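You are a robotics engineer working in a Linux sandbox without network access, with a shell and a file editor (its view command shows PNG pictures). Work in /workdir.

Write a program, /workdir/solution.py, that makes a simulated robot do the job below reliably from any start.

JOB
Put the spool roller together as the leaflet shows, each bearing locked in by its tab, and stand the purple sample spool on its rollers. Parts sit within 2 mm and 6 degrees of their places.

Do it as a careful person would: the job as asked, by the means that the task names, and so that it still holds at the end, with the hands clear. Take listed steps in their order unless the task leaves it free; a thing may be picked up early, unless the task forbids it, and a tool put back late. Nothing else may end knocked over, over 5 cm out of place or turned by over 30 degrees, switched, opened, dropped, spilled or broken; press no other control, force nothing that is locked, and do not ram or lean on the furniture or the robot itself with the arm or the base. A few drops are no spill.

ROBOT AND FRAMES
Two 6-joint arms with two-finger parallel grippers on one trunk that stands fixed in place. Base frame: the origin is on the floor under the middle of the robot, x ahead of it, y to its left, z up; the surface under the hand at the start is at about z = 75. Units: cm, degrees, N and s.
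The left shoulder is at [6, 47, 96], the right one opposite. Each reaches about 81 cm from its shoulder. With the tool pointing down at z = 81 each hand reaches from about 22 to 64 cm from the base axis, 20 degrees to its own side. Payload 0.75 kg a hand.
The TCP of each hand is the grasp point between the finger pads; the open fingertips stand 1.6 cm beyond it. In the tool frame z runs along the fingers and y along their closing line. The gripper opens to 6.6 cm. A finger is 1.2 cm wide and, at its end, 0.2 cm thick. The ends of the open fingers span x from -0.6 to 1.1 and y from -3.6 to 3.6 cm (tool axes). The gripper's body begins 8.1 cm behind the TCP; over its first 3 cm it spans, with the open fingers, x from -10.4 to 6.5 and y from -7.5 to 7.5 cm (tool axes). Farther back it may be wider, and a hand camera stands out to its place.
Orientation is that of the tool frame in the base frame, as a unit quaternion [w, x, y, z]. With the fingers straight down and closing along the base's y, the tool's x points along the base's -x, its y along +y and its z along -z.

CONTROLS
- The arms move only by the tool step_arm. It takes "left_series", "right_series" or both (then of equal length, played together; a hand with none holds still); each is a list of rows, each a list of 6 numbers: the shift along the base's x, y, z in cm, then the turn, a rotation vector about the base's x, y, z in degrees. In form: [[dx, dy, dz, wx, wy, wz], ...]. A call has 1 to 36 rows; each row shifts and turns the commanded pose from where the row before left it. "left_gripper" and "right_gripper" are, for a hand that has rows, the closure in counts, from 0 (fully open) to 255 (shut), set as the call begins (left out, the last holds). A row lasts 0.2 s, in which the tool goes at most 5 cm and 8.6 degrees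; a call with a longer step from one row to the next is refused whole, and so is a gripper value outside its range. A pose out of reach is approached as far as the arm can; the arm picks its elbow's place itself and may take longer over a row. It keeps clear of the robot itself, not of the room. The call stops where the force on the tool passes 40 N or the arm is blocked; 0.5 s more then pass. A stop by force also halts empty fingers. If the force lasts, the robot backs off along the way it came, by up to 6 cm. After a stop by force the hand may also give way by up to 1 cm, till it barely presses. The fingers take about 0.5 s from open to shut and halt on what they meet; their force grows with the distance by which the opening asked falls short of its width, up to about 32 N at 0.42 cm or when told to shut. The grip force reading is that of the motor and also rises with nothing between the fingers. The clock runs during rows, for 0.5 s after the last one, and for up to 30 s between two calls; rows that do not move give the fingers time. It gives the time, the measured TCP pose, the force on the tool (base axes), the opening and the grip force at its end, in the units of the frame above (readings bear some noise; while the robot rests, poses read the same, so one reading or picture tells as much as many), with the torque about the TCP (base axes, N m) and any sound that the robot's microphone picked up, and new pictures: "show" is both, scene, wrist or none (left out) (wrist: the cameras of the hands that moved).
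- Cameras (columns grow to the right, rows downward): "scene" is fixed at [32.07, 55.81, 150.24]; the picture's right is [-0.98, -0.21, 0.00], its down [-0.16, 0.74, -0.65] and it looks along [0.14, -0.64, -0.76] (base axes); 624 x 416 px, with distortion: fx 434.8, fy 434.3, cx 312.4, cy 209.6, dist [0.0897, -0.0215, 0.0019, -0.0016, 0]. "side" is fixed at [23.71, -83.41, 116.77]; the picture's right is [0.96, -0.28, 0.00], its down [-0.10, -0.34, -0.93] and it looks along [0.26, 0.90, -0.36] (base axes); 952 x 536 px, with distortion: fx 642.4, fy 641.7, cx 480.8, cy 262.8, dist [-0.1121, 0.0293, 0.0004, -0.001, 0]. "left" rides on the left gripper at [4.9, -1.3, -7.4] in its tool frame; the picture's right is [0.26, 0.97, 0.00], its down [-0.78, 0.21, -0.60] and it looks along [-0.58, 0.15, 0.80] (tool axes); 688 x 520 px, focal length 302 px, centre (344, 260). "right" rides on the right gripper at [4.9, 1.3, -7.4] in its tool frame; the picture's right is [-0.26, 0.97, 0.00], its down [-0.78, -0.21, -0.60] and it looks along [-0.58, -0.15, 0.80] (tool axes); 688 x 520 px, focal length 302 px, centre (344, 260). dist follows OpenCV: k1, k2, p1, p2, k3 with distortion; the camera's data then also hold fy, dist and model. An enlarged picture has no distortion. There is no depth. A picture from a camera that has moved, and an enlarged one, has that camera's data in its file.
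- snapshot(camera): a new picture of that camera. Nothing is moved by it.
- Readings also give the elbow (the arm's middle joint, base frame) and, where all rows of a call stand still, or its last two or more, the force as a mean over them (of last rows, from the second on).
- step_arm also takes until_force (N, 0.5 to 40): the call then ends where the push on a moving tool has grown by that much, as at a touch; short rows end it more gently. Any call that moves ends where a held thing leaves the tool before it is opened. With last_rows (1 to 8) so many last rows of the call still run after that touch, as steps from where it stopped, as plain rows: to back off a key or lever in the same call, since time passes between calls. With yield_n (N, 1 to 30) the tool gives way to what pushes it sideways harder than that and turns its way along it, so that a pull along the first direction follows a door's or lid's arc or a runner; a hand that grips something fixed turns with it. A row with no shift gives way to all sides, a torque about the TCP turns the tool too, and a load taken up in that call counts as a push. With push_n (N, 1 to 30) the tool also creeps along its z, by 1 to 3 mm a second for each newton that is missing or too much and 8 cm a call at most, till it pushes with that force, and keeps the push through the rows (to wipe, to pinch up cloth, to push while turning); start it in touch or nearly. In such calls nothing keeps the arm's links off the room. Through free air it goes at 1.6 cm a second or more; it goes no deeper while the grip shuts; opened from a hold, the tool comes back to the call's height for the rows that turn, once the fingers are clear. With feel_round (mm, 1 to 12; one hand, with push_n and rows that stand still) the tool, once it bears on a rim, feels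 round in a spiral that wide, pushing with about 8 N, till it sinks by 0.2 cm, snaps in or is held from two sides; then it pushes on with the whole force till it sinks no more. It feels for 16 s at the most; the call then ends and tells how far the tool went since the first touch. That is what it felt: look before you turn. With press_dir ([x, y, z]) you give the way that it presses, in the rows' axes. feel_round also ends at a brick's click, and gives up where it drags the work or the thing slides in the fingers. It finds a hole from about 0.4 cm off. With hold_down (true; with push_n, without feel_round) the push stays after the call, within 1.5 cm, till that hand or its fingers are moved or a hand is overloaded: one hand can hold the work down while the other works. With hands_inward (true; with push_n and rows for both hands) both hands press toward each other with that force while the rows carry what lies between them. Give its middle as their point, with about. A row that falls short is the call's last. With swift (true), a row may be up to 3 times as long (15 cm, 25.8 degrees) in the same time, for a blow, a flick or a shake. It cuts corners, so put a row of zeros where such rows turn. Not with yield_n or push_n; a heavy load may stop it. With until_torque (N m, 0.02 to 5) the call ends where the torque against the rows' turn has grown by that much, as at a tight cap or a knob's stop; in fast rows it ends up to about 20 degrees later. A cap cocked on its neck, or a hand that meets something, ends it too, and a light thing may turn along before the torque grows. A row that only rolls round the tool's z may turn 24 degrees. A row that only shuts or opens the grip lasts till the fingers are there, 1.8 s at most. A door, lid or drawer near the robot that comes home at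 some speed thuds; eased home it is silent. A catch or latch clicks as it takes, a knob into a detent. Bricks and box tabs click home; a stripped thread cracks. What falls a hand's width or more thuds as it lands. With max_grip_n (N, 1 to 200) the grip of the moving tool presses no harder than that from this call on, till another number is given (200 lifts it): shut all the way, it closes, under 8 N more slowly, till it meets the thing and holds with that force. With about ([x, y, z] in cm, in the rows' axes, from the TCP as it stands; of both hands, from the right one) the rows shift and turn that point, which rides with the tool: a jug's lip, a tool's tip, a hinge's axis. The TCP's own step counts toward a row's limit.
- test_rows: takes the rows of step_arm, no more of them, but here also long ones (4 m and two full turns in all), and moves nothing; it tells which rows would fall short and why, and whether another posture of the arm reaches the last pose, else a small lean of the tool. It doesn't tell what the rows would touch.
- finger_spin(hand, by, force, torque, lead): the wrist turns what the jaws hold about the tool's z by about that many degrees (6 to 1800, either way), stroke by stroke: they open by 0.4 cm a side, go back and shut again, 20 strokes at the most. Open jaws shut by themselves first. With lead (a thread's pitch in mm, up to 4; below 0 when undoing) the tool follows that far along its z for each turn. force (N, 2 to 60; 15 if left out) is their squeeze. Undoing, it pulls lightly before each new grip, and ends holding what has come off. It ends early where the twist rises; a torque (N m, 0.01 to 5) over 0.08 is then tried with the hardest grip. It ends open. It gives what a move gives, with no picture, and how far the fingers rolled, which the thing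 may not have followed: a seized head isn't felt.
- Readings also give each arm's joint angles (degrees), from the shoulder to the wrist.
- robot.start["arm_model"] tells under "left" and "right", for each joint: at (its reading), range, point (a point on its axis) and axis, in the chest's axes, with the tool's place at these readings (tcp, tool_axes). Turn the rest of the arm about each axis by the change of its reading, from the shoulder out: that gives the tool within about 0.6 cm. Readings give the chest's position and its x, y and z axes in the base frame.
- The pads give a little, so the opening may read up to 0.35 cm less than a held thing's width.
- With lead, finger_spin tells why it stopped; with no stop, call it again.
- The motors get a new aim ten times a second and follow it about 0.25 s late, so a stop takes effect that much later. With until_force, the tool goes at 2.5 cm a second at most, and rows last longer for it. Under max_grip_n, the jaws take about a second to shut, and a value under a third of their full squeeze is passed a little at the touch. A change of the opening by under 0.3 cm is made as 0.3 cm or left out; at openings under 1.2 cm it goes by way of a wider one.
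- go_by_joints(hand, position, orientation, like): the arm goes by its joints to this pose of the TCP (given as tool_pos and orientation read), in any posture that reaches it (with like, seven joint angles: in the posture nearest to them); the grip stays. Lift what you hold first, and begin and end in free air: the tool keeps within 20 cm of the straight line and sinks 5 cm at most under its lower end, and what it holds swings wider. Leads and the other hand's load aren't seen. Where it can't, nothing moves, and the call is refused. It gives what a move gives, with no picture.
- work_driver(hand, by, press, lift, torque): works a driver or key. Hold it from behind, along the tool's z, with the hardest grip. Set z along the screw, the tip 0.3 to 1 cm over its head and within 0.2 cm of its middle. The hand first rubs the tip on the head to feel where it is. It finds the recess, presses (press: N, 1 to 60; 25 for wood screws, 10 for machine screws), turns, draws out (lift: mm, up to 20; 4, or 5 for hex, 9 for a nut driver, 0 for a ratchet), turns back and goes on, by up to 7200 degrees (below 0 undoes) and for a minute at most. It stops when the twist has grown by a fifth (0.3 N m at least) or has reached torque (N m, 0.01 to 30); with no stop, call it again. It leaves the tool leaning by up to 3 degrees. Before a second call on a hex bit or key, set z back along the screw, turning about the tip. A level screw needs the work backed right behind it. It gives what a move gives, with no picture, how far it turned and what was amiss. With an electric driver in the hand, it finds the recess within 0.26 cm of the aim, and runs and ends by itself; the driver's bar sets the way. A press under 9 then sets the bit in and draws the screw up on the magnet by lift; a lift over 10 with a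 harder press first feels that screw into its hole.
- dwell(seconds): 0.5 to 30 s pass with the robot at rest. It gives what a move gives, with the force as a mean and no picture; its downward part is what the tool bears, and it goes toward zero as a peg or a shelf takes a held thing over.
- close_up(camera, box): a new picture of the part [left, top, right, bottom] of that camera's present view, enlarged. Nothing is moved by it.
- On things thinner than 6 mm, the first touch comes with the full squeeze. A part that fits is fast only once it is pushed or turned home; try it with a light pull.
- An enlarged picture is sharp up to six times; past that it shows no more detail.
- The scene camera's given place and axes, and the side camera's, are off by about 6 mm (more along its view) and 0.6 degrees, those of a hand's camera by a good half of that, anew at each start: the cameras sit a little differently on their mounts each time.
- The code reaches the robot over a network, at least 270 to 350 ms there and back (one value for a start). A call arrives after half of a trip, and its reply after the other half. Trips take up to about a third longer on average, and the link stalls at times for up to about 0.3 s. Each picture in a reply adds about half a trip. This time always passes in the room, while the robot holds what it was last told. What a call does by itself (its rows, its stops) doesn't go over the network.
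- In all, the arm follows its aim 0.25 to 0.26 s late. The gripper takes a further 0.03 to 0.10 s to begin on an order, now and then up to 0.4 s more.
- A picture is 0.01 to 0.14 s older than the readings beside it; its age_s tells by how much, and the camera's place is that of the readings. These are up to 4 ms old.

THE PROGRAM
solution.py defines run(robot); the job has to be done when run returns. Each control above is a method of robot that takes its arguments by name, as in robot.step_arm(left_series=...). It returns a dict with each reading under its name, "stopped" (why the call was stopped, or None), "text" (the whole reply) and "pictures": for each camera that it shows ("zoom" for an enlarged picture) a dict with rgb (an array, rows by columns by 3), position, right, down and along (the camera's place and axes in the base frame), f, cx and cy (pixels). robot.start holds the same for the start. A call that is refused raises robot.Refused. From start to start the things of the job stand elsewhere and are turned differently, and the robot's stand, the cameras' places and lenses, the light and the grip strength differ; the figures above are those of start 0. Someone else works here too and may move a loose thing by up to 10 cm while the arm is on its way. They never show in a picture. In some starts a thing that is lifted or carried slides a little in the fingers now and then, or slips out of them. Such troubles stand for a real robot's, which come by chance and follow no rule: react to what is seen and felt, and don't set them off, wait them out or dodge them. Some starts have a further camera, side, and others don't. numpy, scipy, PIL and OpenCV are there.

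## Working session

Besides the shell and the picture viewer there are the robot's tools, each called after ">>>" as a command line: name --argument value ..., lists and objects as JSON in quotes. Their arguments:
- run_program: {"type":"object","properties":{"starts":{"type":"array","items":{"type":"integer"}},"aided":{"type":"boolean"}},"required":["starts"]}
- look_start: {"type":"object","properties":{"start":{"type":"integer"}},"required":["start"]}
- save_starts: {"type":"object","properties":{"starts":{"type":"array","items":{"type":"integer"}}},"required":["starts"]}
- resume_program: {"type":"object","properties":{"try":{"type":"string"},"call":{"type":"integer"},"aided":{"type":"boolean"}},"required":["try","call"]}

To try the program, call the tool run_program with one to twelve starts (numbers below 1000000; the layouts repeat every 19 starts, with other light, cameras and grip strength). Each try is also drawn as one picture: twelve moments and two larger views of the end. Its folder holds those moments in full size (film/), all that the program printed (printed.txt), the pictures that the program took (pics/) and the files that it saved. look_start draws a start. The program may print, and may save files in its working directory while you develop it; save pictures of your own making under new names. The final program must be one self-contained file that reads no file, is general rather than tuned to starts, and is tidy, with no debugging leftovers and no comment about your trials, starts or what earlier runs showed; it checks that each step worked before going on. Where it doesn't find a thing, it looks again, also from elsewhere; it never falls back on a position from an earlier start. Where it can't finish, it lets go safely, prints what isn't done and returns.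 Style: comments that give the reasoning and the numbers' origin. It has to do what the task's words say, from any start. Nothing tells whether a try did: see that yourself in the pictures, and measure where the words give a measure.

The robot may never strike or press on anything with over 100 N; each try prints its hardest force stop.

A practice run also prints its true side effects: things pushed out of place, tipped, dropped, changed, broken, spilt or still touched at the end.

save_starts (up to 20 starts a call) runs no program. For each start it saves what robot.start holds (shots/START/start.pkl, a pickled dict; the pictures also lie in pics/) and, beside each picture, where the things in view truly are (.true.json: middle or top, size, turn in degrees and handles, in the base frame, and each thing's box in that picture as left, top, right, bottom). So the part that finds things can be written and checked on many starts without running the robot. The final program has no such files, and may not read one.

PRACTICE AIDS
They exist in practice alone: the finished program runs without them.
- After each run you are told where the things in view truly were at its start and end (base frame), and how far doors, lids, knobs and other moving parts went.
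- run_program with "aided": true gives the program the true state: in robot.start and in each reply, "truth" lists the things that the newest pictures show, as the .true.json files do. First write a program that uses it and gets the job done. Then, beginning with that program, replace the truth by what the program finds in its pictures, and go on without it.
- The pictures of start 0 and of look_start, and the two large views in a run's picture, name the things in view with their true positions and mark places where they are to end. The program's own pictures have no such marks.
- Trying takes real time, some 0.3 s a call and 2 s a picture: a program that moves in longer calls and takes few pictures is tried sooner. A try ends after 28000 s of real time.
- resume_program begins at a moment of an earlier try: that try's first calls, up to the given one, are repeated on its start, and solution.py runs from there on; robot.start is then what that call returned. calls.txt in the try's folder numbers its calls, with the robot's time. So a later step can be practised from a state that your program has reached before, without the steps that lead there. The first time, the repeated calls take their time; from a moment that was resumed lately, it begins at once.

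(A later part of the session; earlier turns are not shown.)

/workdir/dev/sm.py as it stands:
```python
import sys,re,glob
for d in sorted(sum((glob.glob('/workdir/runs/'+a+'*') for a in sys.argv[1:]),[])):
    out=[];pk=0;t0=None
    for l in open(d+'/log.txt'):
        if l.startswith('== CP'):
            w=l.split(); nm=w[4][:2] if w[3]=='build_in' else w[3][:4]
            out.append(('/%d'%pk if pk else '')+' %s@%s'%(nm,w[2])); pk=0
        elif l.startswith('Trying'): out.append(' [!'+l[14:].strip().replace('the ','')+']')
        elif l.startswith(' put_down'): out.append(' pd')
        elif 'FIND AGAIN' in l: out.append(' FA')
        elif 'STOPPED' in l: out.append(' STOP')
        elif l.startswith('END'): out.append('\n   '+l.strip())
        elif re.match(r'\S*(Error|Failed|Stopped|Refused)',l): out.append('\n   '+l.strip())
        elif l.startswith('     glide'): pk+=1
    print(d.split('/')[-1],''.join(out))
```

>>> run_program --starts '[112,113,114,115,116,117,118,119,120,121,123,128]'

```text
start 112: the program ran to its end; ended at 1899 s after 876 calls; force stops 0; side effects: none; picture: runs/034_start112/film.png
truly, at the start (base frame, cm): roller base middle [35.5, -9.6, 75.7], turned -169.0 degrees; side frame middle [37.3, 5.9, 77.9], turned 96.0 degrees; roller middle [42.6, 14.8, 76.7], turned -84.0 degrees; small bearing middle [31.7, 10.6, 76.5], turned -84.0 degrees; locking tab middle [30.7, 15.3, 77.2], turned -84.0 degrees; small bearing middle [36.7, 11.2, 76.5], turned -84.0 degrees; locking tab middle [36.2, 15.9, 77.2], turned -84.0 degrees; side frame middle [38.2, -25.1, 77.9], turned -91.0 degrees; roller middle [44.2, -33.5, 76.7], turned -91.0 degrees; small bearing middle [33.1, -30.3, 76.5], turned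 -91.0 degrees; locking tab middle [32.5, -35.1, 77.2], turned -91.0 degrees; small bearing middle [37.4, -33.6, 76.5], turned 167.0 degrees; locking tab middle [38.0, -35.2, 77.2], turned -91.0 degrees; filament guide middle [35.1, 26.1, 77.7], turned -84.0 degrees; sample spool middle [37.8, -46.2, 82.0], turned -91.0 degrees; roller tray middle [36.0, 18.1, 75.6], turned -84.0 degrees
truly, at the end (base frame, cm): roller base middle [34.4, -8.0, 75.7], turned -89.0 degrees; side frame middle [34.4, -3.7, 77.9], turned 91.0 degrees; roller middle [31.4, -8.1, 78.8], turned -89.0 degrees; small bearing middle [37.5, -11.9, 78.8], turned -89.0 degrees; locking tab middle [37.4, -3.7, 80.0], turned -89.0 degrees; small bearing middle [31.4, -4.3, 78.8], turned 91.0 degrees; locking tab middle [31.4, -3.7, 80.0], turned -89.0 degrees; side frame middle [34.5, -12.3, 77.9], turned -89.0 degrees; roller middle [37.5, -7.9, 78.8], turned 91.0 degrees; small bearing middle [31.5, -11.9, 78.8], turned 91.0 degrees; locking tab middle [31.5, -12.5, 80.0], turned -89.0 degrees; small bearing middle [37.4, -4.2, 78.8], turned 91.0 degrees; locking tab middle [37.5, -12.4, 80.0], turned 91.0 degrees; filament guide middle [28.8, -8.1, 77.7], turned 91.0 degrees; sample spool middle [34.5, -7.9, 85.5], turned 91.0 degrees; spool tray middle [38.0, -37.4, 75.6], turned -91.0 degrees
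truly, parts that move: brass insert slides from 0 (shut) to 3 (open) mm: 0 at the start, 0 to 0 on the way, 0 at the end

start 113: the program ran to its end; ended at 1574 s after 718 calls; force stops 0; side effects: none; picture: runs/034_start113/film.png
truly, at the start (base frame, cm): roller base middle [39.0, 0.0, 75.7], turned -92.0 degrees; side frame middle [33.1, 14.8, 77.9], turned 96.0 degrees; roller middle [38.3, 23.8, 76.7], turned -84.0 degrees; small bearing middle [27.5, 19.5, 76.5], turned -84.0 degrees; locking tab middle [26.5, 24.3, 77.2], turned -84.0 degrees; small bearing middle [32.5, 20.1, 76.5], turned -84.0 degrees; locking tab middle [31.9, 24.9, 77.2], turned -84.0 degrees; side frame middle [32.0, -14.8, 77.9], turned -89.0 degrees; roller middle [38.4, -23.0, 76.7], turned -89.0 degrees; small bearing middle [27.1, -20.2, 76.5], turned -89.0 degrees; locking tab middle [26.7, -25.0, 77.2], turned -89.0 degrees; small bearing middle [35.3, -19.4, 76.5], turned -178.0 degrees; locking tab middle [33.7, -30.4, 75.9], turned 89.0 degrees; filament guide middle [30.8, 35.0, 77.7], turned -84.0 degrees; sample spool middle [32.5, -35.9, 82.0], turned -89.0 degrees; spool tray middle [32.3, -27.1, 75.6], turned -89.0 degrees
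truly, at the end (base frame, cm): roller base middle [34.5, 0.4, 75.7], turned -88.0 degrees; side frame middle [34.3, 4.8, 77.9], turned 92.0 degrees; roller middle [37.5, 0.6, 78.8], turned -88.0 degrees; small bearing middle [37.3, 4.5, 78.8], turned 92.0 degrees; locking tab middle [31.3, 4.7, 80.0], turned -88.0 degrees; small bearing middle [31.3, 4.2, 78.8], turned 92.0 degrees; locking tab middle [37.3, 5.0, 80.0], turned -88.0 degrees; side frame middle [34.7, -3.8, 77.9], turned -88.0 degrees; roller middle [31.4, 0.4, 78.8], turned 92.0 degrees; small bearing middle [37.6, -3.2, 78.8], turned 92.0 degrees; locking tab middle [31.7, -4.0, 80.0], turned -88.0 degrees; small bearing middle [31.6, -3.5, 78.8], turned 92.0 degrees; locking tab middle [37.7, -3.8, 80.0], turned 92.0 degrees; filament guide middle [28.8, 0.2, 77.7], turned -88.0 degrees; sample spool middle [34.5, 0.4, 85.5], turned -88.0 degrees; spool tray middle [32.2, -27.1, 75.6], turned -89.0 degrees
truly, parts that move: insert press knob slides from 0 (shut) to 75 (open) mm: -0 at the start, -0 to -0 on the way, -0 at the end

start 114: the program ran to its end; ended at 1660 s after 739 calls; force stops 0; side effects: none; picture: runs/034_start114/film.png
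truly, at the start (base frame, cm): roller base middle [52.6, -4.0, 75.7], turned -78.0 degrees; side frame middle [47.2, 10.9, 77.9], turned 91.0 degrees; roller middle [53.2, 19.4, 76.7], turned -89.0 degrees; small bearing middle [42.0, 16.1, 76.5], turned -89.0 degrees; locking tab middle [41.4, 20.9, 77.2], turned -89.0 degrees; small bearing middle [47.0, 16.3, 76.5], turned -89.0 degrees; locking tab middle [46.9, 21.1, 77.2], turned -89.0 degrees; side frame middle [46.5, -18.5, 77.9], turned -93.0 degrees; roller middle [53.3, -31.1, 76.7], turned -123.0 degrees; small bearing middle [42.8, -22.0, 76.5], turned -51.0 degrees; locking tab middle [42.3, -33.4, 75.9], turned 32.0 degrees; small bearing middle [46.3, -23.8, 76.5], turned -93.0 degrees; locking tab middle [46.4, -33.1, 75.9], turned -10.0 degrees; filament guide middle [46.7, 31.3, 77.7], turned -89.0 degrees; sample spool middle [45.5, -39.6, 82.0], turned -93.0 degrees; spool tray middle [45.9, -30.8, 75.6], turned -93.0 degrees
truly, at the end (base frame, cm): roller base middle [42.5, -1.2, 75.7], turned -89.0 degrees; side frame middle [42.4, 3.1, 77.9], turned 91.0 degrees; roller middle [45.5, -1.2, 78.8], turned -89.0 degrees; small bearing middle [45.4, 2.7, 78.8], turned -89.0 degrees; locking tab middle [45.4, 3.2, 80.0], turned -89.0 degrees; small bearing middle [39.4, 2.6, 78.8], turned -89.0 degrees; locking tab middle [39.4, 3.1, 80.0], turned -89.0 degrees; side frame middle [42.5, -5.5, 77.9], turned -89.0 degrees; roller middle [39.4, -1.3, 78.8], turned 91.0 degrees; small bearing middle [39.5, -5.1, 78.8], turned 91.0 degrees; locking tab middle [45.6, -5.5, 80.0], turned 91.0 degrees; small bearing middle [45.5, -5.0, 78.8], turned 91.0 degrees; locking tab middle [39.5, -5.7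, 80.0], turned 91.0 degrees; filament guide middle [36.9, -1.3, 77.7], turned -89.0 degrees; sample spool middle [42.5, -1.3, 85.5], turned 91.0 degrees; spool tray middle [45.8, -30.8, 75.6], turned -93.0 degrees

start 115: the program ran to its end; ended at 1434 s after 673 calls; force stops 0; side effects: none; picture: runs/034_start115/film.png
truly, at the start (base frame, cm): roller base middle [55.2, 6.9, 75.7], turned 79.0 degrees; side frame middle [45.3, 22.1, 77.9], turned 88.0 degrees; roller middle [51.8, 30.2, 76.7], turned -92.0 degrees; small bearing middle [40.5, 27.6, 76.5], turned -92.0 degrees; locking tab middle [40.2, 32.4, 77.2], turned -92.0 degrees; small bearing middle [45.5, 27.4, 76.5], turned -92.0 degrees; locking tab middle [45.7, 32.2, 77.2], turned -92.0 degrees; side frame middle [46.4, -9.5, 77.9], turned -86.0 degrees; roller middle [53.1, -17.5, 76.7], turned -86.0 degrees; small bearing middle [41.7, -15.2, 76.5], turned -86.0 degrees; locking tab middle [41.6, -20.0, 77.2], turned -86.0 degrees; small bearing middle [45.7, -16.8, 76.5], turned 98.0 degrees; locking tab middle [48.8, -24.0, 75.9], turned -21.0 degrees; filament guide middle [46.0, 42.4, 77.7], turned -92.0 degrees; sample spool middle [47.9, -30.6, 82.0], turned -86.0 degrees; spool tray middle [47.2, -21.9, 75.6], turned -86.0 degrees
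truly, at the end (base frame, cm): roller base middle [41.7, 4.7, 75.7], turned 90.0 degrees; side frame middle [41.7, 9.1, 77.9], turned 90.0 degrees; roller middle [38.7, 4.8, 78.8], turned -90.0 degrees; small bearing middle [38.6, 8.6, 78.8], turned -90.0 degrees; locking tab middle [44.7, 9.2, 80.0], turned -90.0 degrees; small bearing middle [44.7, 8.7, 78.8], turned -90.0 degrees; locking tab middle [38.6, 9.1, 80.0], turned -90.0 degrees; side frame middle [41.7, 0.4, 77.9], turned -90.0 degrees; roller middle [44.7, 4.8, 78.8], turned -90.0 degrees; small bearing middle [44.7, 1.0, 78.8], turned 90.0 degrees; locking tab middle [38.7, 0.4, 80.0], turned -90.0 degrees; small bearing middle [38.7, 0.9, 78.8], turned -90.0 degrees; locking tab middle [44.7, 0.4, 80.0], turned 90.0 degrees; filament guide middle [47.3, 4.8, 77.7], turned -90.0 degrees; sample spool middle [41.7, 4.9, 85.5], turned -90.0 degrees; roller tray middle [45.6, 34.4, 75.6], turned -92.0 degrees

start 116: the program ran to its end; ended at 1632 s after 747 calls; force stops 0; side effects: none; picture: runs/034_start116/film.png
truly, at the start (base frame, cm): roller base middle [62.9, -7.7, 75.7], turned -74.0 degrees; side frame middle [49.7, 8.3, 77.9], turned 90.0 degrees; roller middle [55.9, 16.6, 76.7], turned -90.0 degrees; small bearing middle [44.7, 13.7, 76.5], turned -90.0 degrees; locking tab middle [44.2, 18.5, 77.2], turned -90.0 degrees; small bearing middle [49.7, 13.6, 76.5], turned -90.0 degrees; locking tab middle [49.7, 18.4, 77.2], turned -90.0 degrees; side frame middle [52.9, -23.8, 77.9], turned -93.0 degrees; roller middle [58.7, -32.4, 76.7], turned -93.0 degrees; small bearing middle [47.7, -28.9, 76.5], turned -93.0 degrees; locking tab middle [47.0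, -33.7, 77.2], turned -93.0 degrees; small bearing middle [54.2, -30.9, 76.5], turned 57.0 degrees; locking tab middle [50.7, -39.4, 75.9], turned -27.0 degrees; filament guide middle [49.7, 28.6, 77.7], turned -90.0 degrees; sample spool middle [52.1, -44.9, 82.0], turned -93.0 degrees; spool tray middle [52.4, -36.1, 75.6], turned -93.0 degrees
truly, at the end (base frame, cm): roller base middle [45.8, -5.6, 75.7], turned -91.0 degrees; side frame middle [45.9, -1.3, 77.9], turned 89.0 degrees; roller middle [48.9, -5.6, 78.8], turned -91.0 degrees; small bearing middle [48.9, -1.8, 78.8], turned -91.0 degrees; locking tab middle [48.9, -1.2, 80.0], turned -91.0 degrees; small bearing middle [42.9, -1.7, 78.8], turned -91.0 degrees; locking tab middle [42.9, -1.2, 80.0], turned -91.0 degrees; side frame middle [45.8, -9.9, 77.9], turned -91.0 degrees; roller middle [42.8, -5.6, 78.8], turned 89.0 degrees; small bearing middle [42.7, -9.4, 78.8], turned 89.0 degrees; locking tab middle [42.8, -9.9, 80.0], turned -91.0 degrees; locking tab middle [48.8, -10.0, 80.0], turned 89.0 degrees; filament guide middle [40.2, -5.4, 77.7], turned -90.0 degrees; sample spool middle [45.8, -5.7, 85.5], turned -91.0 degrees; spool tray middle [52.5, -36.2, 75.6], turned -93.0 degrees; roller tray middle [49.6, 20.7, 75.6], turned -90.0 degrees

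start 117: the program ran to its end; ended at 2411 s after 987 calls; force stops 0; side effects: none; picture: runs/034_start117/film.png
truly, at the start (base frame, cm): roller base middle [36.0, -3.9, 75.7], turned -88.0 degrees; side frame middle [32.6, 10.0, 77.9], turned 94.0 degrees; roller middle [38.1, 18.7, 76.7], turned -86.0 degrees; small bearing middle [27.2, 14.9, 76.5], turned -86.0 degrees; locking tab middle [26.3, 19.7, 77.2], turned -86.0 degrees; small bearing middle [32.2, 15.3, 76.5], turned -86.0 degrees; locking tab middle [31.8, 20.1, 77.2], turned -86.0 degrees; side frame middle [31.8, -19.2, 77.9], turned -90.0 degrees; roller middle [38.3, -26.5, 76.7], turned -177.0 degrees; small bearing middle [26.8, -24.5, 76.5], turned -90.0 degrees; locking tab middle [26.3, -29.3, 77.2], turned -90.0 degrees; small bearing middle [31.0, -22.9, 76.5], turned 93.0 degrees; locking tab middle [35.0, -34.5, 75.9], turned -26.0 degrees; filament guide middle [31.1, 30.2, 77.7], turned -86.0 degrees; sample spool middle [31.9, -40.3, 82.0], turned -90.0 degrees; spool tray middle [31.8, -31.5, 75.6], turned -90.0 degrees
truly, at the end (base frame, cm): roller base middle [32.9, 37.0, 76.4], turned 167.0 degrees; side frame middle [37.5, 37.6, 79.2], turned -13.0 degrees; roller middle [43.7, 66.2, 76.3], turned 128.0 degrees; small bearing middle [36.3, 34.6, 79.7], turned -13.0 degrees; locking tab middle [38.1, 40.2, 81.6], turned 167.0 degrees; small bearing middle [37.7, 40.4, 80.4], turned -13.0 degrees; locking tab middle [36.8, 34.4, 80.9], turned 167.0 degrees; side frame middle [19.7, 42.5, 76.3], turned -3.0 degrees; roller middle [31.7, 77.9, 76.3], turned -149.0 degrees; small bearing middle [18.6, 39.5, 75.3], turned -24.0 degrees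; locking tab middle [17.7, 45.7, 75.5], turned -3.0 degrees; small bearing middle [18.8, 45.6, 76.4], turned -3.0 degrees; locking tab middle [19.6, 41.9, 78.1], turned 27.0 degrees; filament guide middle [37.2, 23.5, 77.7], turned 121.0 degrees; sample spool middle [31.6, -40.3, 82.0], turned -90.0 degrees; spool tray middle [31.6, -31.5, 75.6], turned -90.0 degrees
truly, parts that move: insert press knob slides from 0 (shut) to 75 (open) mm: -0 at the start, -0 to -0 on the way, -0 at the end

start 118: the program ran to its end; ended at 1640 s after 739 calls; force stops 0; side effects: none; picture: runs/034_start118/film.png
truly, at the start (base frame, cm): roller base middle [45.1, -7.2, 75.7], turned 81.0 degrees; side frame middle [45.9, 6.6, 77.9], turned 93.0 degrees; roller middle [51.7, 15.3, 76.7], turned -87.0 degrees; small bearing middle [40.7, 11.7, 76.5], turned -87.0 degrees; locking tab middle [39.9, 16.5, 77.2], turned -87.0 degrees; small bearing middle [45.7, 12.0, 76.5], turned -87.0 degrees; locking tab middle [45.4, 16.8, 77.2], turned -87.0 degrees; side frame middle [48.1, -25.0, 77.9], turned -93.0 degrees; roller middle [55.9, -32.1, 76.7], turned -83.0 degrees; small bearing middle [42.8, -30.1, 76.5], turned -93.0 degrees; locking tab middle [41.5, -38.6, 75.9], turned -63.0 degrees; small bearing middle [49.7, -33.0, 76.5], turned -144.0 degrees; locking tab middle [46.3, -39.2, 75.9], turned 132.0 degrees; filament guide middle [44.9, 27.0, 77.7], turned -87.0 degrees; sample spool middle [47.0, -46.1, 82.0], turned -93.0 degrees; spool tray middle [47.4, -37.3, 75.6], turned -93.0 degrees
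truly, at the end (base frame, cm): roller base middle [42.2, -6.8, 75.7], turned -89.0 degrees; side frame middle [42.1, -2.5, 77.9], turned 91.0 degrees; roller middle [45.2, -6.7, 78.8], turned -89.0 degrees; small bearing middle [45.1, -2.9, 78.8], turned -89.0 degrees; locking tab middle [45.1, -2.4, 80.0], turned -89.0 degrees; small bearing middle [39.1, -3.0, 78.8], turned -89.0 degrees; locking tab middle [39.1, -2.5, 80.0], turned -89.0 degrees; side frame middle [42.2, -11.1, 77.9], turned -89.0 degrees; roller middle [39.1, -6.8, 78.8], turned 91.0 degrees; small bearing middle [39.2, -10.7, 78.8], turned 91.0 degrees; locking tab middle [45.2, -11.1, 80.0], turned 91.0 degrees; small bearing middle [45.2, -10.6, 78.8], turned 91.0 degrees; locking tab middle [39.3, -11.2, 80.0], turned 91.0 degrees; filament guide middle [36.6, -6.8, 77.7], turned -90.0 degrees; sample spool middle [42.2, -6.7, 85.5], turned 91.0 degrees; spool tray middle [47.5, -37.4, 75.6], turned -93.0 degrees
truly, parts that move: brass insert slides from 0 (shut) to 3 (open) mm: 0 at the start, 0 to 0 on the way, 0 at the end

start 119: the program ran to its end; ended at 1452 s after 688 calls; force stops 0; side effects: none; picture: runs/034_start119/film.png
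truly, at the start (base frame, cm): roller base middle [41.5, -13.9, 75.7], turned -107.0 degrees; side frame middle [43.7, 0.8, 77.9], turned 89.0 degrees; roller middle [50.0, 9.0, 76.7], turned -91.0 degrees; small bearing middle [38.7, 6.2, 76.5], turned -91.0 degrees; locking tab middle [38.4, 11.0, 77.2], turned -91.0 degrees; small bearing middle [43.7, 6.1, 76.5], turned -91.0 degrees; locking tab middle [43.9, 10.9, 77.2], turned -91.0 degrees; side frame middle [41.0, -29.1, 77.9], turned -87.0 degrees; roller middle [47.6, -37.2, 76.7], turned -87.0 degrees; small bearing middle [36.2, -34.7, 76.5], turned -87.0 degrees; locking tab middle [36.0, -39.5, 77.2], turned -87.0 degrees; small bearing middle [41.2, -34.4, 76.5], turned -87.0 degrees; locking tab middle [41.5, -39.2, 77.2], turned -87.0 degrees; filament guide middle [44.1, 21.1, 77.7], turned -91.0 degrees; sample spool middle [42.1, -50.2, 82.0], turned -87.0 degrees; roller tray middle [43.9, 13.1, 75.6], turned -91.0 degrees
truly, at the end (base frame, cm): roller base middle [37.6, -12.3, 75.7], turned -90.0 degrees; side frame middle [37.6, -16.6, 77.9], turned -90.0 degrees; roller middle [34.6, -12.3, 78.8], turned -90.0 degrees; small bearing middle [40.7, -16.2, 78.8], turned -90.0 degrees; locking tab middle [40.6, -7.9, 80.0], turned -90.0 degrees; small bearing middle [40.7, -8.5, 78.8], turned -90.0 degrees; locking tab middle [34.6, -7.9, 80.0], turned -90.0 degrees; side frame middle [37.6, -8.0, 77.9], turned 90.0 degrees; roller middle [40.7, -12.3, 78.8], turned 90.0 degrees; small bearing middle [34.6, -8.5, 78.8], turned -90.0 degrees; locking tab middle [34.7, -16.7, 80.0], turned -90.0 degrees; locking tab middle [40.7, -16.7, 80.0], turned 90.0 degrees; filament guide middle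 [32.0, -12.3, 77.7], turned -90.0 degrees; sample spool middle [37.7, -12.4, 85.5], turned -90.0 degrees; spool tray middle [42.3, -41.4, 75.6], turned -89.0 degrees; battery cell middle [56.0, 34.0, 75.9], turned 0.0 degrees

start 120: the program ran to its end; ended at 317 s after 130 calls; force stops 0; side effects: none; picture: runs/034_start120/film.png
truly, at the start (base frame, cm): roller base middle [52.9, -3.5, 75.7], turned 178.0 degrees; side frame middle [46.8, 10.2, 77.9], turned 89.0 degrees; roller middle [53.1, 18.5, 76.7], turned -91.0 degrees; small bearing middle [41.9, 15.7, 76.5], turned -91.0 degrees; locking tab middle [41.5, 20.5, 77.2], turned -91.0 degrees; small bearing middle [46.9, 15.6, 76.5], turned -91.0 degrees; locking tab middle [47.0, 20.4, 77.2], turned -91.0 degrees; side frame middle [46.8, -19.2, 77.9], turned -90.0 degrees; roller middle [53.0, -27.5, 76.7], turned -90.0 degrees; small bearing middle [40.9, -22.7, 76.5], turned 144.0 degrees; locking tab middle [41.3, -29.3, 77.2], turned -90.0 degrees; small bearing middle [46.8, -24.5, 76.5], turned -90.0 degrees; locking tab middle [44.3, -32.5, 75.9], turned -76.0 degrees; filament guide middle [47.1, 30.6, 77.7], turned -91.0 degrees; sample spool middle [46.9, -40.3, 82.0], turned -90.0 degrees; spool tray middle [46.8, -31.5, 75.6], turned -90.0 degrees
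truly, at the end (base frame, cm): roller base middle [62.2, -5.8, 75.7], turned -180.0 degrees; side frame middle [46.8, 10.2, 77.9], turned 89.0 degrees; roller middle [53.1, 18.5, 76.7], turned -91.0 degrees; small bearing middle [41.9, 15.7, 76.5], turned -91.0 degrees; locking tab middle [41.5, 20.5, 77.2], turned -91.0 degrees; small bearing middle [46.9, 15.6, 76.5], turned -91.0 degrees; locking tab middle [47.0, 20.4, 77.2], turned -91.0 degrees; side frame middle [46.8, -19.2, 77.9], turned -90.0 degrees; roller middle [53.0, -27.5, 76.7], turned -90.0 degrees; small bearing middle [40.9, -22.7, 76.5], turned 144.0 degrees; locking tab middle [41.3, -29.3, 77.2], turned -90.0 degrees; small bearing middle [46.8, -24.5, 76.5], turned -90.0 degrees; locking tab middle [44.3, -32.5, 75.9], turned -76.0 degrees; filament guide middle [47.1, 30.6, 77.7], turned -91.0 degrees; sample spool middle [46.9, -40.3, 82.0], turned -90.0 degrees; spool tray middle [46.8, -31.5, 75.6], turned -90.0 degrees

start 121: the program ran to its end; ended at 324 s after 132 calls; force stops 0; side effects: none; picture: runs/034_start121/film.png
truly, at the start (base frame, cm): roller base middle [50.1, -4.6, 75.7], turned 72.0 degrees; side frame middle [51.7, 10.5, 77.9], turned 95.0 degrees; roller middle [57.1, 19.3, 76.7], turned -85.0 degrees; small bearing middle [46.2, 15.4, 76.5], turned -85.0 degrees; locking tab middle [45.3, 20.1, 77.2], turned -85.0 degrees; small bearing middle [51.2, 15.8, 76.5], turned -85.0 degrees; locking tab middle [50.8, 20.6, 77.2], turned -85.0 degrees; side frame middle [51.8, -19.2, 77.9], turned -90.0 degrees; roller middle [58.0, -27.5, 76.7], turned -90.0 degrees; small bearing middle [46.8, -26.6, 76.5], turned 52.0 degrees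; locking tab middle [46.3, -29.3, 77.2], turned -90.0 degrees; small bearing middle [53.6, -24.6, 76.5], turned 1.0 degrees; locking tab middle [53.7, -30.4, 76.3], turned 121.0 degrees; filament guide middle [49.9, 30.8, 77.7], turned -85.0 degrees; sample spool middle [51.9, -40.3, 82.0], turned -90.0 degrees; spool tray middle [51.8, -31.5, 75.6], turned -90.0 degrees
truly, at the end (base frame, cm): roller base middle [59.4, -5.3, 75.7], turned 70.0 degrees; side frame middle [51.7, 10.5, 77.9], turned 95.0 degrees; roller middle [57.1, 19.3, 76.7], turned -85.0 degrees; small bearing middle [46.2, 15.4, 76.5], turned -85.0 degrees; locking tab middle [45.3, 20.1, 77.2], turned -85.0 degrees; small bearing middle [51.2, 15.8, 76.5], turned -85.0 degrees; locking tab middle [50.8, 20.6, 77.2], turned -85.0 degrees; side frame middle [51.8, -19.2, 77.9], turned -90.0 degrees; roller middle [58.0, -27.5, 76.7], turned -90.0 degrees; small bearing middle [46.8, -26.6, 76.5], turned 52.0 degrees; locking tab middle [46.3, -29.3, 77.2], turned -90.0 degrees; small bearing middle [53.6, -24.6, 76.5], turned 1.0 degrees; locking tab middle [53.7, -30.4, 76.3], turned 121.0 degrees; filament guide middle [49.9, 30.8, 77.7], turned -85.0 degrees; sample spool middle [51.9, -40.3, 82.0], turned -90.0 degrees; spool tray middle [51.8, -31.5, 75.6], turned -90.0 degrees

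start 123: the program ran to its end; ended at 1382 s after 647 calls; force stops 0; side effects: none; picture: runs/034_start123/film.png
truly, at the start (base frame, cm): roller base middle [35.3, -0.3, 75.7], turned -85.0 degrees; side frame middle [32.7, 12.9, 77.9], turned 88.0 degrees; roller middle [39.1, 21.0, 76.7], turned -92.0 degrees; small bearing middle [27.8, 18.4, 76.5], turned -92.0 degrees; locking tab middle [27.5, 23.2, 77.2], turned -92.0 degrees; small bearing middle [32.8, 18.2, 76.5], turned -92.0 degrees; locking tab middle [33.0, 23.0, 77.2], turned -92.0 degrees; side frame middle [32.0, -15.2, 77.9], turned -91.0 degrees; roller middle [38.1, -23.6, 76.7], turned -91.0 degrees; small bearing middle [26.9, -20.4, 76.5], turned -91.0 degrees; locking tab middle [26.3, -25.2, 77.2], turned -91.0 degrees; small bearing middle [31.9, -20.5, 76.5], turned -91.0 degrees; locking tab middle [31.8, -25.3, 77.2], turned -91.0 degrees; filament guide middle [33.3, 33.2, 77.7], turned -92.0 degrees; sample spool middle [31.7, -36.3, 82.0], turned -91.0 degrees; soldering iron middle [57.5, -24.0, 78.9], turned -90.0 degrees
truly, at the end (base frame, cm): roller base middle [35.3, -0.6, 75.7], turned -84.0 degrees; side frame middle [34.9, 3.6, 77.9], turned 96.0 degrees; roller middle [38.3, -0.3, 78.8], turned -84.0 degrees; small bearing middle [37.9, 3.5, 78.8], turned 96.0 degrees; locking tab middle [31.9, 3.4, 80.0], turned -84.0 degrees; small bearing middle [31.9, 2.8, 78.8], turned -84.0 degrees; locking tab middle [37.9, 4.0, 80.0], turned -84.0 degrees; side frame middle [35.7, -4.9, 77.9], turned -84.0 degrees; roller middle [32.3, -0.9, 78.8], turned 96.0 degrees; small bearing middle [32.7, -4.8, 78.8], turned 97.0 degrees; locking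 tab middle [38.7, -4.7, 80.0], turned -84.0 degrees; locking tab middle [32.8, -5.3, 80.0], turned 96.0 degrees; filament guide middle [29.7, -1.2, 77.7], turned 96.0 degrees; sample spool middle [35.3, -0.6, 85.5], turned 96.0 degrees; spool tray middle [31.5, -27.5, 75.6], turned -91.0 degrees; roller tray middle [33.0, 25.2, 75.6], turned -92.0 degrees
truly, parts that move: insert press knob slides from 0 (shut) to 75 (open) mm: -0 at the start, -0 to -0 on the way, -0 at the end

start 128: the program ran to its end; ended at 1612 s after 765 calls; force stops 0; side effects: none; picture: runs/034_start128/film.png
truly, at the start (base frame, cm): roller base middle [47.7, -10.5, 75.7], turned -87.0 degrees; side frame middle [46.3, 6.7, 77.9], turned 85.0 degrees; roller middle [53.2, 14.4, 76.7], turned -95.0 degrees; small bearing middle [41.8, 12.5, 76.5], turned -95.0 degrees; locking tab middle [41.7, 17.3, 77.2], turned -95.0 degrees; small bearing middle [46.7, 12.0, 76.5], turned -95.0 degrees; locking tab middle [47.2, 16.8, 77.2], turned -95.0 degrees; side frame middle [47.0, -23.4, 77.9], turned -89.0 degrees; roller middle [53.0, -34.2, 76.7], turned 84.0 degrees; small bearing middle [42.1, -28.8, 76.5], turned -89.0 degrees; locking tab middle [41.7, -33.6, 77.2], turned -89.0 degrees; small bearing middle [47.1, -28.7, 76.5], turned -89.0 degrees; locking tab middle [47.8, -39.5, 75.9], turned -109.0 degrees; filament guide middle [48.2, 27.0, 77.7], turned -95.0 degrees; sample spool middle [47.5, -44.5, 82.0], turned -89.0 degrees; spool tray middle [47.2, -35.7, 75.6], turned -89.0 degrees
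truly, at the end (base frame, cm): roller base middle [42.4, -6.5, 75.7], turned -89.0 degrees; side frame middle [42.3, -2.2, 77.9], turned 91.0 degrees; roller middle [39.4, -6.5, 78.8], turned -89.0 degrees; small bearing middle [39.3, -2.7, 78.8], turned -89.0 degrees; locking tab middle [39.3, -2.2, 80.0], turned -89.0 degrees; small bearing middle [45.4, -2.6, 78.8], turned -89.0 degrees; locking tab middle [45.4, -2.0, 80.0], turned -89.0 degrees; side frame middle [42.5, -10.8, 77.9], turned -89.0 degrees; roller middle [45.5, -6.4, 78.8], turned -89.0 degrees; small bearing middle [45.5, -10.3, 78.8], turned 91.0 degrees; locking tab middle [45.6, -10.8, 80.0], turned -89.0 degrees; locking tab middle [39.5, -10.9, 80.0], turned 91.0 degrees; filament guide middle [36.8, -6.6, 77.7], turned -88.0 degrees; sample spool middle [42.4, -6.3, 85.5], turned 91.0 degrees; spool tray middle [47.2, -35.6, 75.6], turned -89.0 degrees; roller tray middle [47.4, 19.0, 75.6], turned -95.0 degrees
```

```bash
cd /workdir/dev; rm -rf src_bak7; cp -r src src_bak7; python3 sm.py 034 | cut -c1-400
```

```text
034_start112  get_@0 plac@126 pd fr@154/4 fr@186/4 ro@219 FA/6 ro@255/6 be@289/2 be@325/1 push@357 be@397/2 be@430 pd FA/2 push@539 push@605 ta@647/5 ta@687/5 ta@729/5 ta@770/5 gu@808/3 sp@836/5 None@874 None@874
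   END t 1899 cpu 241 calls 876 pics 269 built 15
034_start113  get_@0 plac@120 pd fr@147/3 fr@170 [!frame does not go down]/3 fr@200/3 ro@218/6 ro@249/6 be@282/2 be@310/1 push@339 be@376/1 be@405/1 push@430 ta@485/5 ta@529/5 ta@570/5 ta@607/5 gu@642 FA FA FA/3 sp@689/3 None@717 None@717
   END t 1574 cpu 155 calls 718 pics 207 built 15
034_start114  get_@0 plac@94 pd fr@120/3 fr@148/3 ro@175/6 ro@206/5 be@244/1 be@272/1 push@301 be@345/1 be@376/1 push@403 ta@456/5 ta@494/5 ta@537 pd/5 ta@605 pd/5 gu@670/3 sp@706/3 None@737 None@737
   END t 1660 cpu 150 calls 739 pics 190 built 15
034_start115  get_@0 plac@89 pd fr@111/3 fr@137/3 ro@165/6 ro@194/6 be@230/2 be@259/2 push@292 be@335/1 be@361/1 push@391 ta@431/5 ta@469/5 ta@507/5 ta@546 pd/5 gu@610/4 sp@640/3 None@671 None@671
   END t 1434 cpu 135 calls 673 pics 179 built 15
034_start116  get_@0 plac@90 pd fr@117/3 fr@148/9 ro@189/5 ro@223/7 be@260/3 be@297/1 push@328 be@371/2 be@400/2 push@440 ta@499/5 ta@539/5 ta@580/5 ta@620 pd/5 gu@680/3 sp@712/3 None@746 None@746
   END t 1632 cpu 138 calls 747 pics 179 built 15
034_start117  get_@0 plac@103 fr@103/19 fr@167/3 ro@197/6 ro@230/6 be@258/2 be@287/2 push@318 be@360/2 be@390/3 push@425 ta@486/5 ta@525/5 ta@565/5 ta@608 pd/5 gu@663 [!guide does not go down]/31 gu@765 [!guide does not go down]/3 gu@781 [!base is not to be found] pd gu@821 [!base is not to be found] gu@863 [!base is not to be found] gu@893 [!base is not to be found] pd gu@933 [!base is not to be 
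   END t 2410 cpu 203 calls 987 pics 250 built 13
034_start118  get_@0 plac@99 pd fr@122/17 fr@188/3 ro@218/6 ro@249 FA/6 be@290/2 be@321/2 push@351 be@392/1 be@417/1 push@447 ta@500/5 ta@535/5 ta@579/5 ta@620 pd/5 gu@679/3 sp@709/3 None@737 None@737
   END t 1640 cpu 152 calls 739 pics 194 built 15
034_start119  get_@0 plac@91 pd fr@117/5 fr@151/3 ro@177/6 ro@207/5 be@240/1 be@266/1 push@298 be@349/1 be@374/3 push@410 ta@463/5 ta@504/5 ta@543/5 ta@584/5 gu@630/3 sp@658/3 None@687 None@687
   END t 1452 cpu 136 calls 688 pics 174 built 15
034_start120  get_@0 plac@91 [!base is no longer there] plac@103 FA FA [!no grasp suits base] plac@113 FA [!no grasp suits base] plac@116 FA [!no grasp suits base] plac@119 FA [!no grasp suits base] plac@122 FA [!no grasp suits base] plac@125 FA [!no grasp suits base] plac@128
   END t 317 cpu 70 calls 130 pics 73 built 0
034_start121  get_@0 plac@101 FA FA [!no grasp suits base] plac@112 FA [!no grasp suits base] plac@115 FA [!no grasp suits base] plac@118 FA [!no grasp suits base] plac@121 FA [!no grasp suits base] plac@124 FA [!no grasp suits base] plac@127 FA [!no grasp suits base] plac@130
   END t 324 cpu 78 calls 132 pics 78 built 0
034_start123  get_@0 plac@92 fr@92/3 fr@119/4 ro@152/6 ro@184/6 be@212/1 be@240/1 push@269 be@310/2 be@345/1 push@373 ta@428/5 ta@467/5 ta@506/5 ta@545/5 gu@583/4 sp@616/3 None@645 None@645
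   END t 1382 cpu 143 calls 647 pics 174 built 15
034_start128  get_@0 plac@88 pd fr@111/3 fr@140/3 ro@167/7 ro@202/7 be@238/1 be@266/2 push@299 be@341/2 be@375/2 push@406 ta@465/5 ta@503/5 ta@540 [!tab is not between its rails]/4 ta@580/5 ta@607 pd/5 gu@673/3 sp@707/11 None@763 None@763
   END t 1612 cpu 143 calls 765 pics 183 built 15
```

```bash
cd /workdir/dev; ls; wc -l src/*
```

```text
a1.py
a2.py
a3.py
base.py
base_fit.pkl
bearing_fit.pkl
build.sh
cal.pkl
cmp.py
cp.py
dbg.py
dev.py
e.py
e1.py
e10.py
e11.py
e12.py
e13.py
e14.py
e15.py
e16.py
e17.py
e18.py
e19.py
e2.py
e20.py
e21.py
e22.py
e23.py
e3.py
e4.py
e5.py
e6.py
e7.py
e8.py
e9.py
ed.py
fn.sh
frame_fit.pkl
full.py
geo.py
guide_fit.pkl
holds.pkl
ld.py
lib.py
lint.py
m_fing.py
m_frame.py
m_rest.py
mkhold.py
mont.py
off.py
olddev.py
quiet.py
rawof.py
roller_fit.pkl
shape.py
sm.py
spool_fit.pkl
src
src_bak1
src_bak2
src_bak3
src_bak4
src_bak5
src_bak6
src_bak7
t1.py
t10.py
t11.py
t12.py
t13.py
t14.py
t2.py
t3.py
t4.py
t5.py
t6.py
t7.py
t8.py
t9.py
tab_fit.pkl
thold.py
truth.pkl
tsits.py
tsits2.py
vh.py
x.py
   109 src/10_geo.py
   361 src/20_shapes.py
   242 src/30_arm.py
   258 src/40_vision.py
   109 src/50_kinds.py
    59 src/60_calib.py
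   284 src/70_cell.py
   134 src/80_plan.py
   167 src/85_hands.py
   461 src/90_job.py
  2184 total
```

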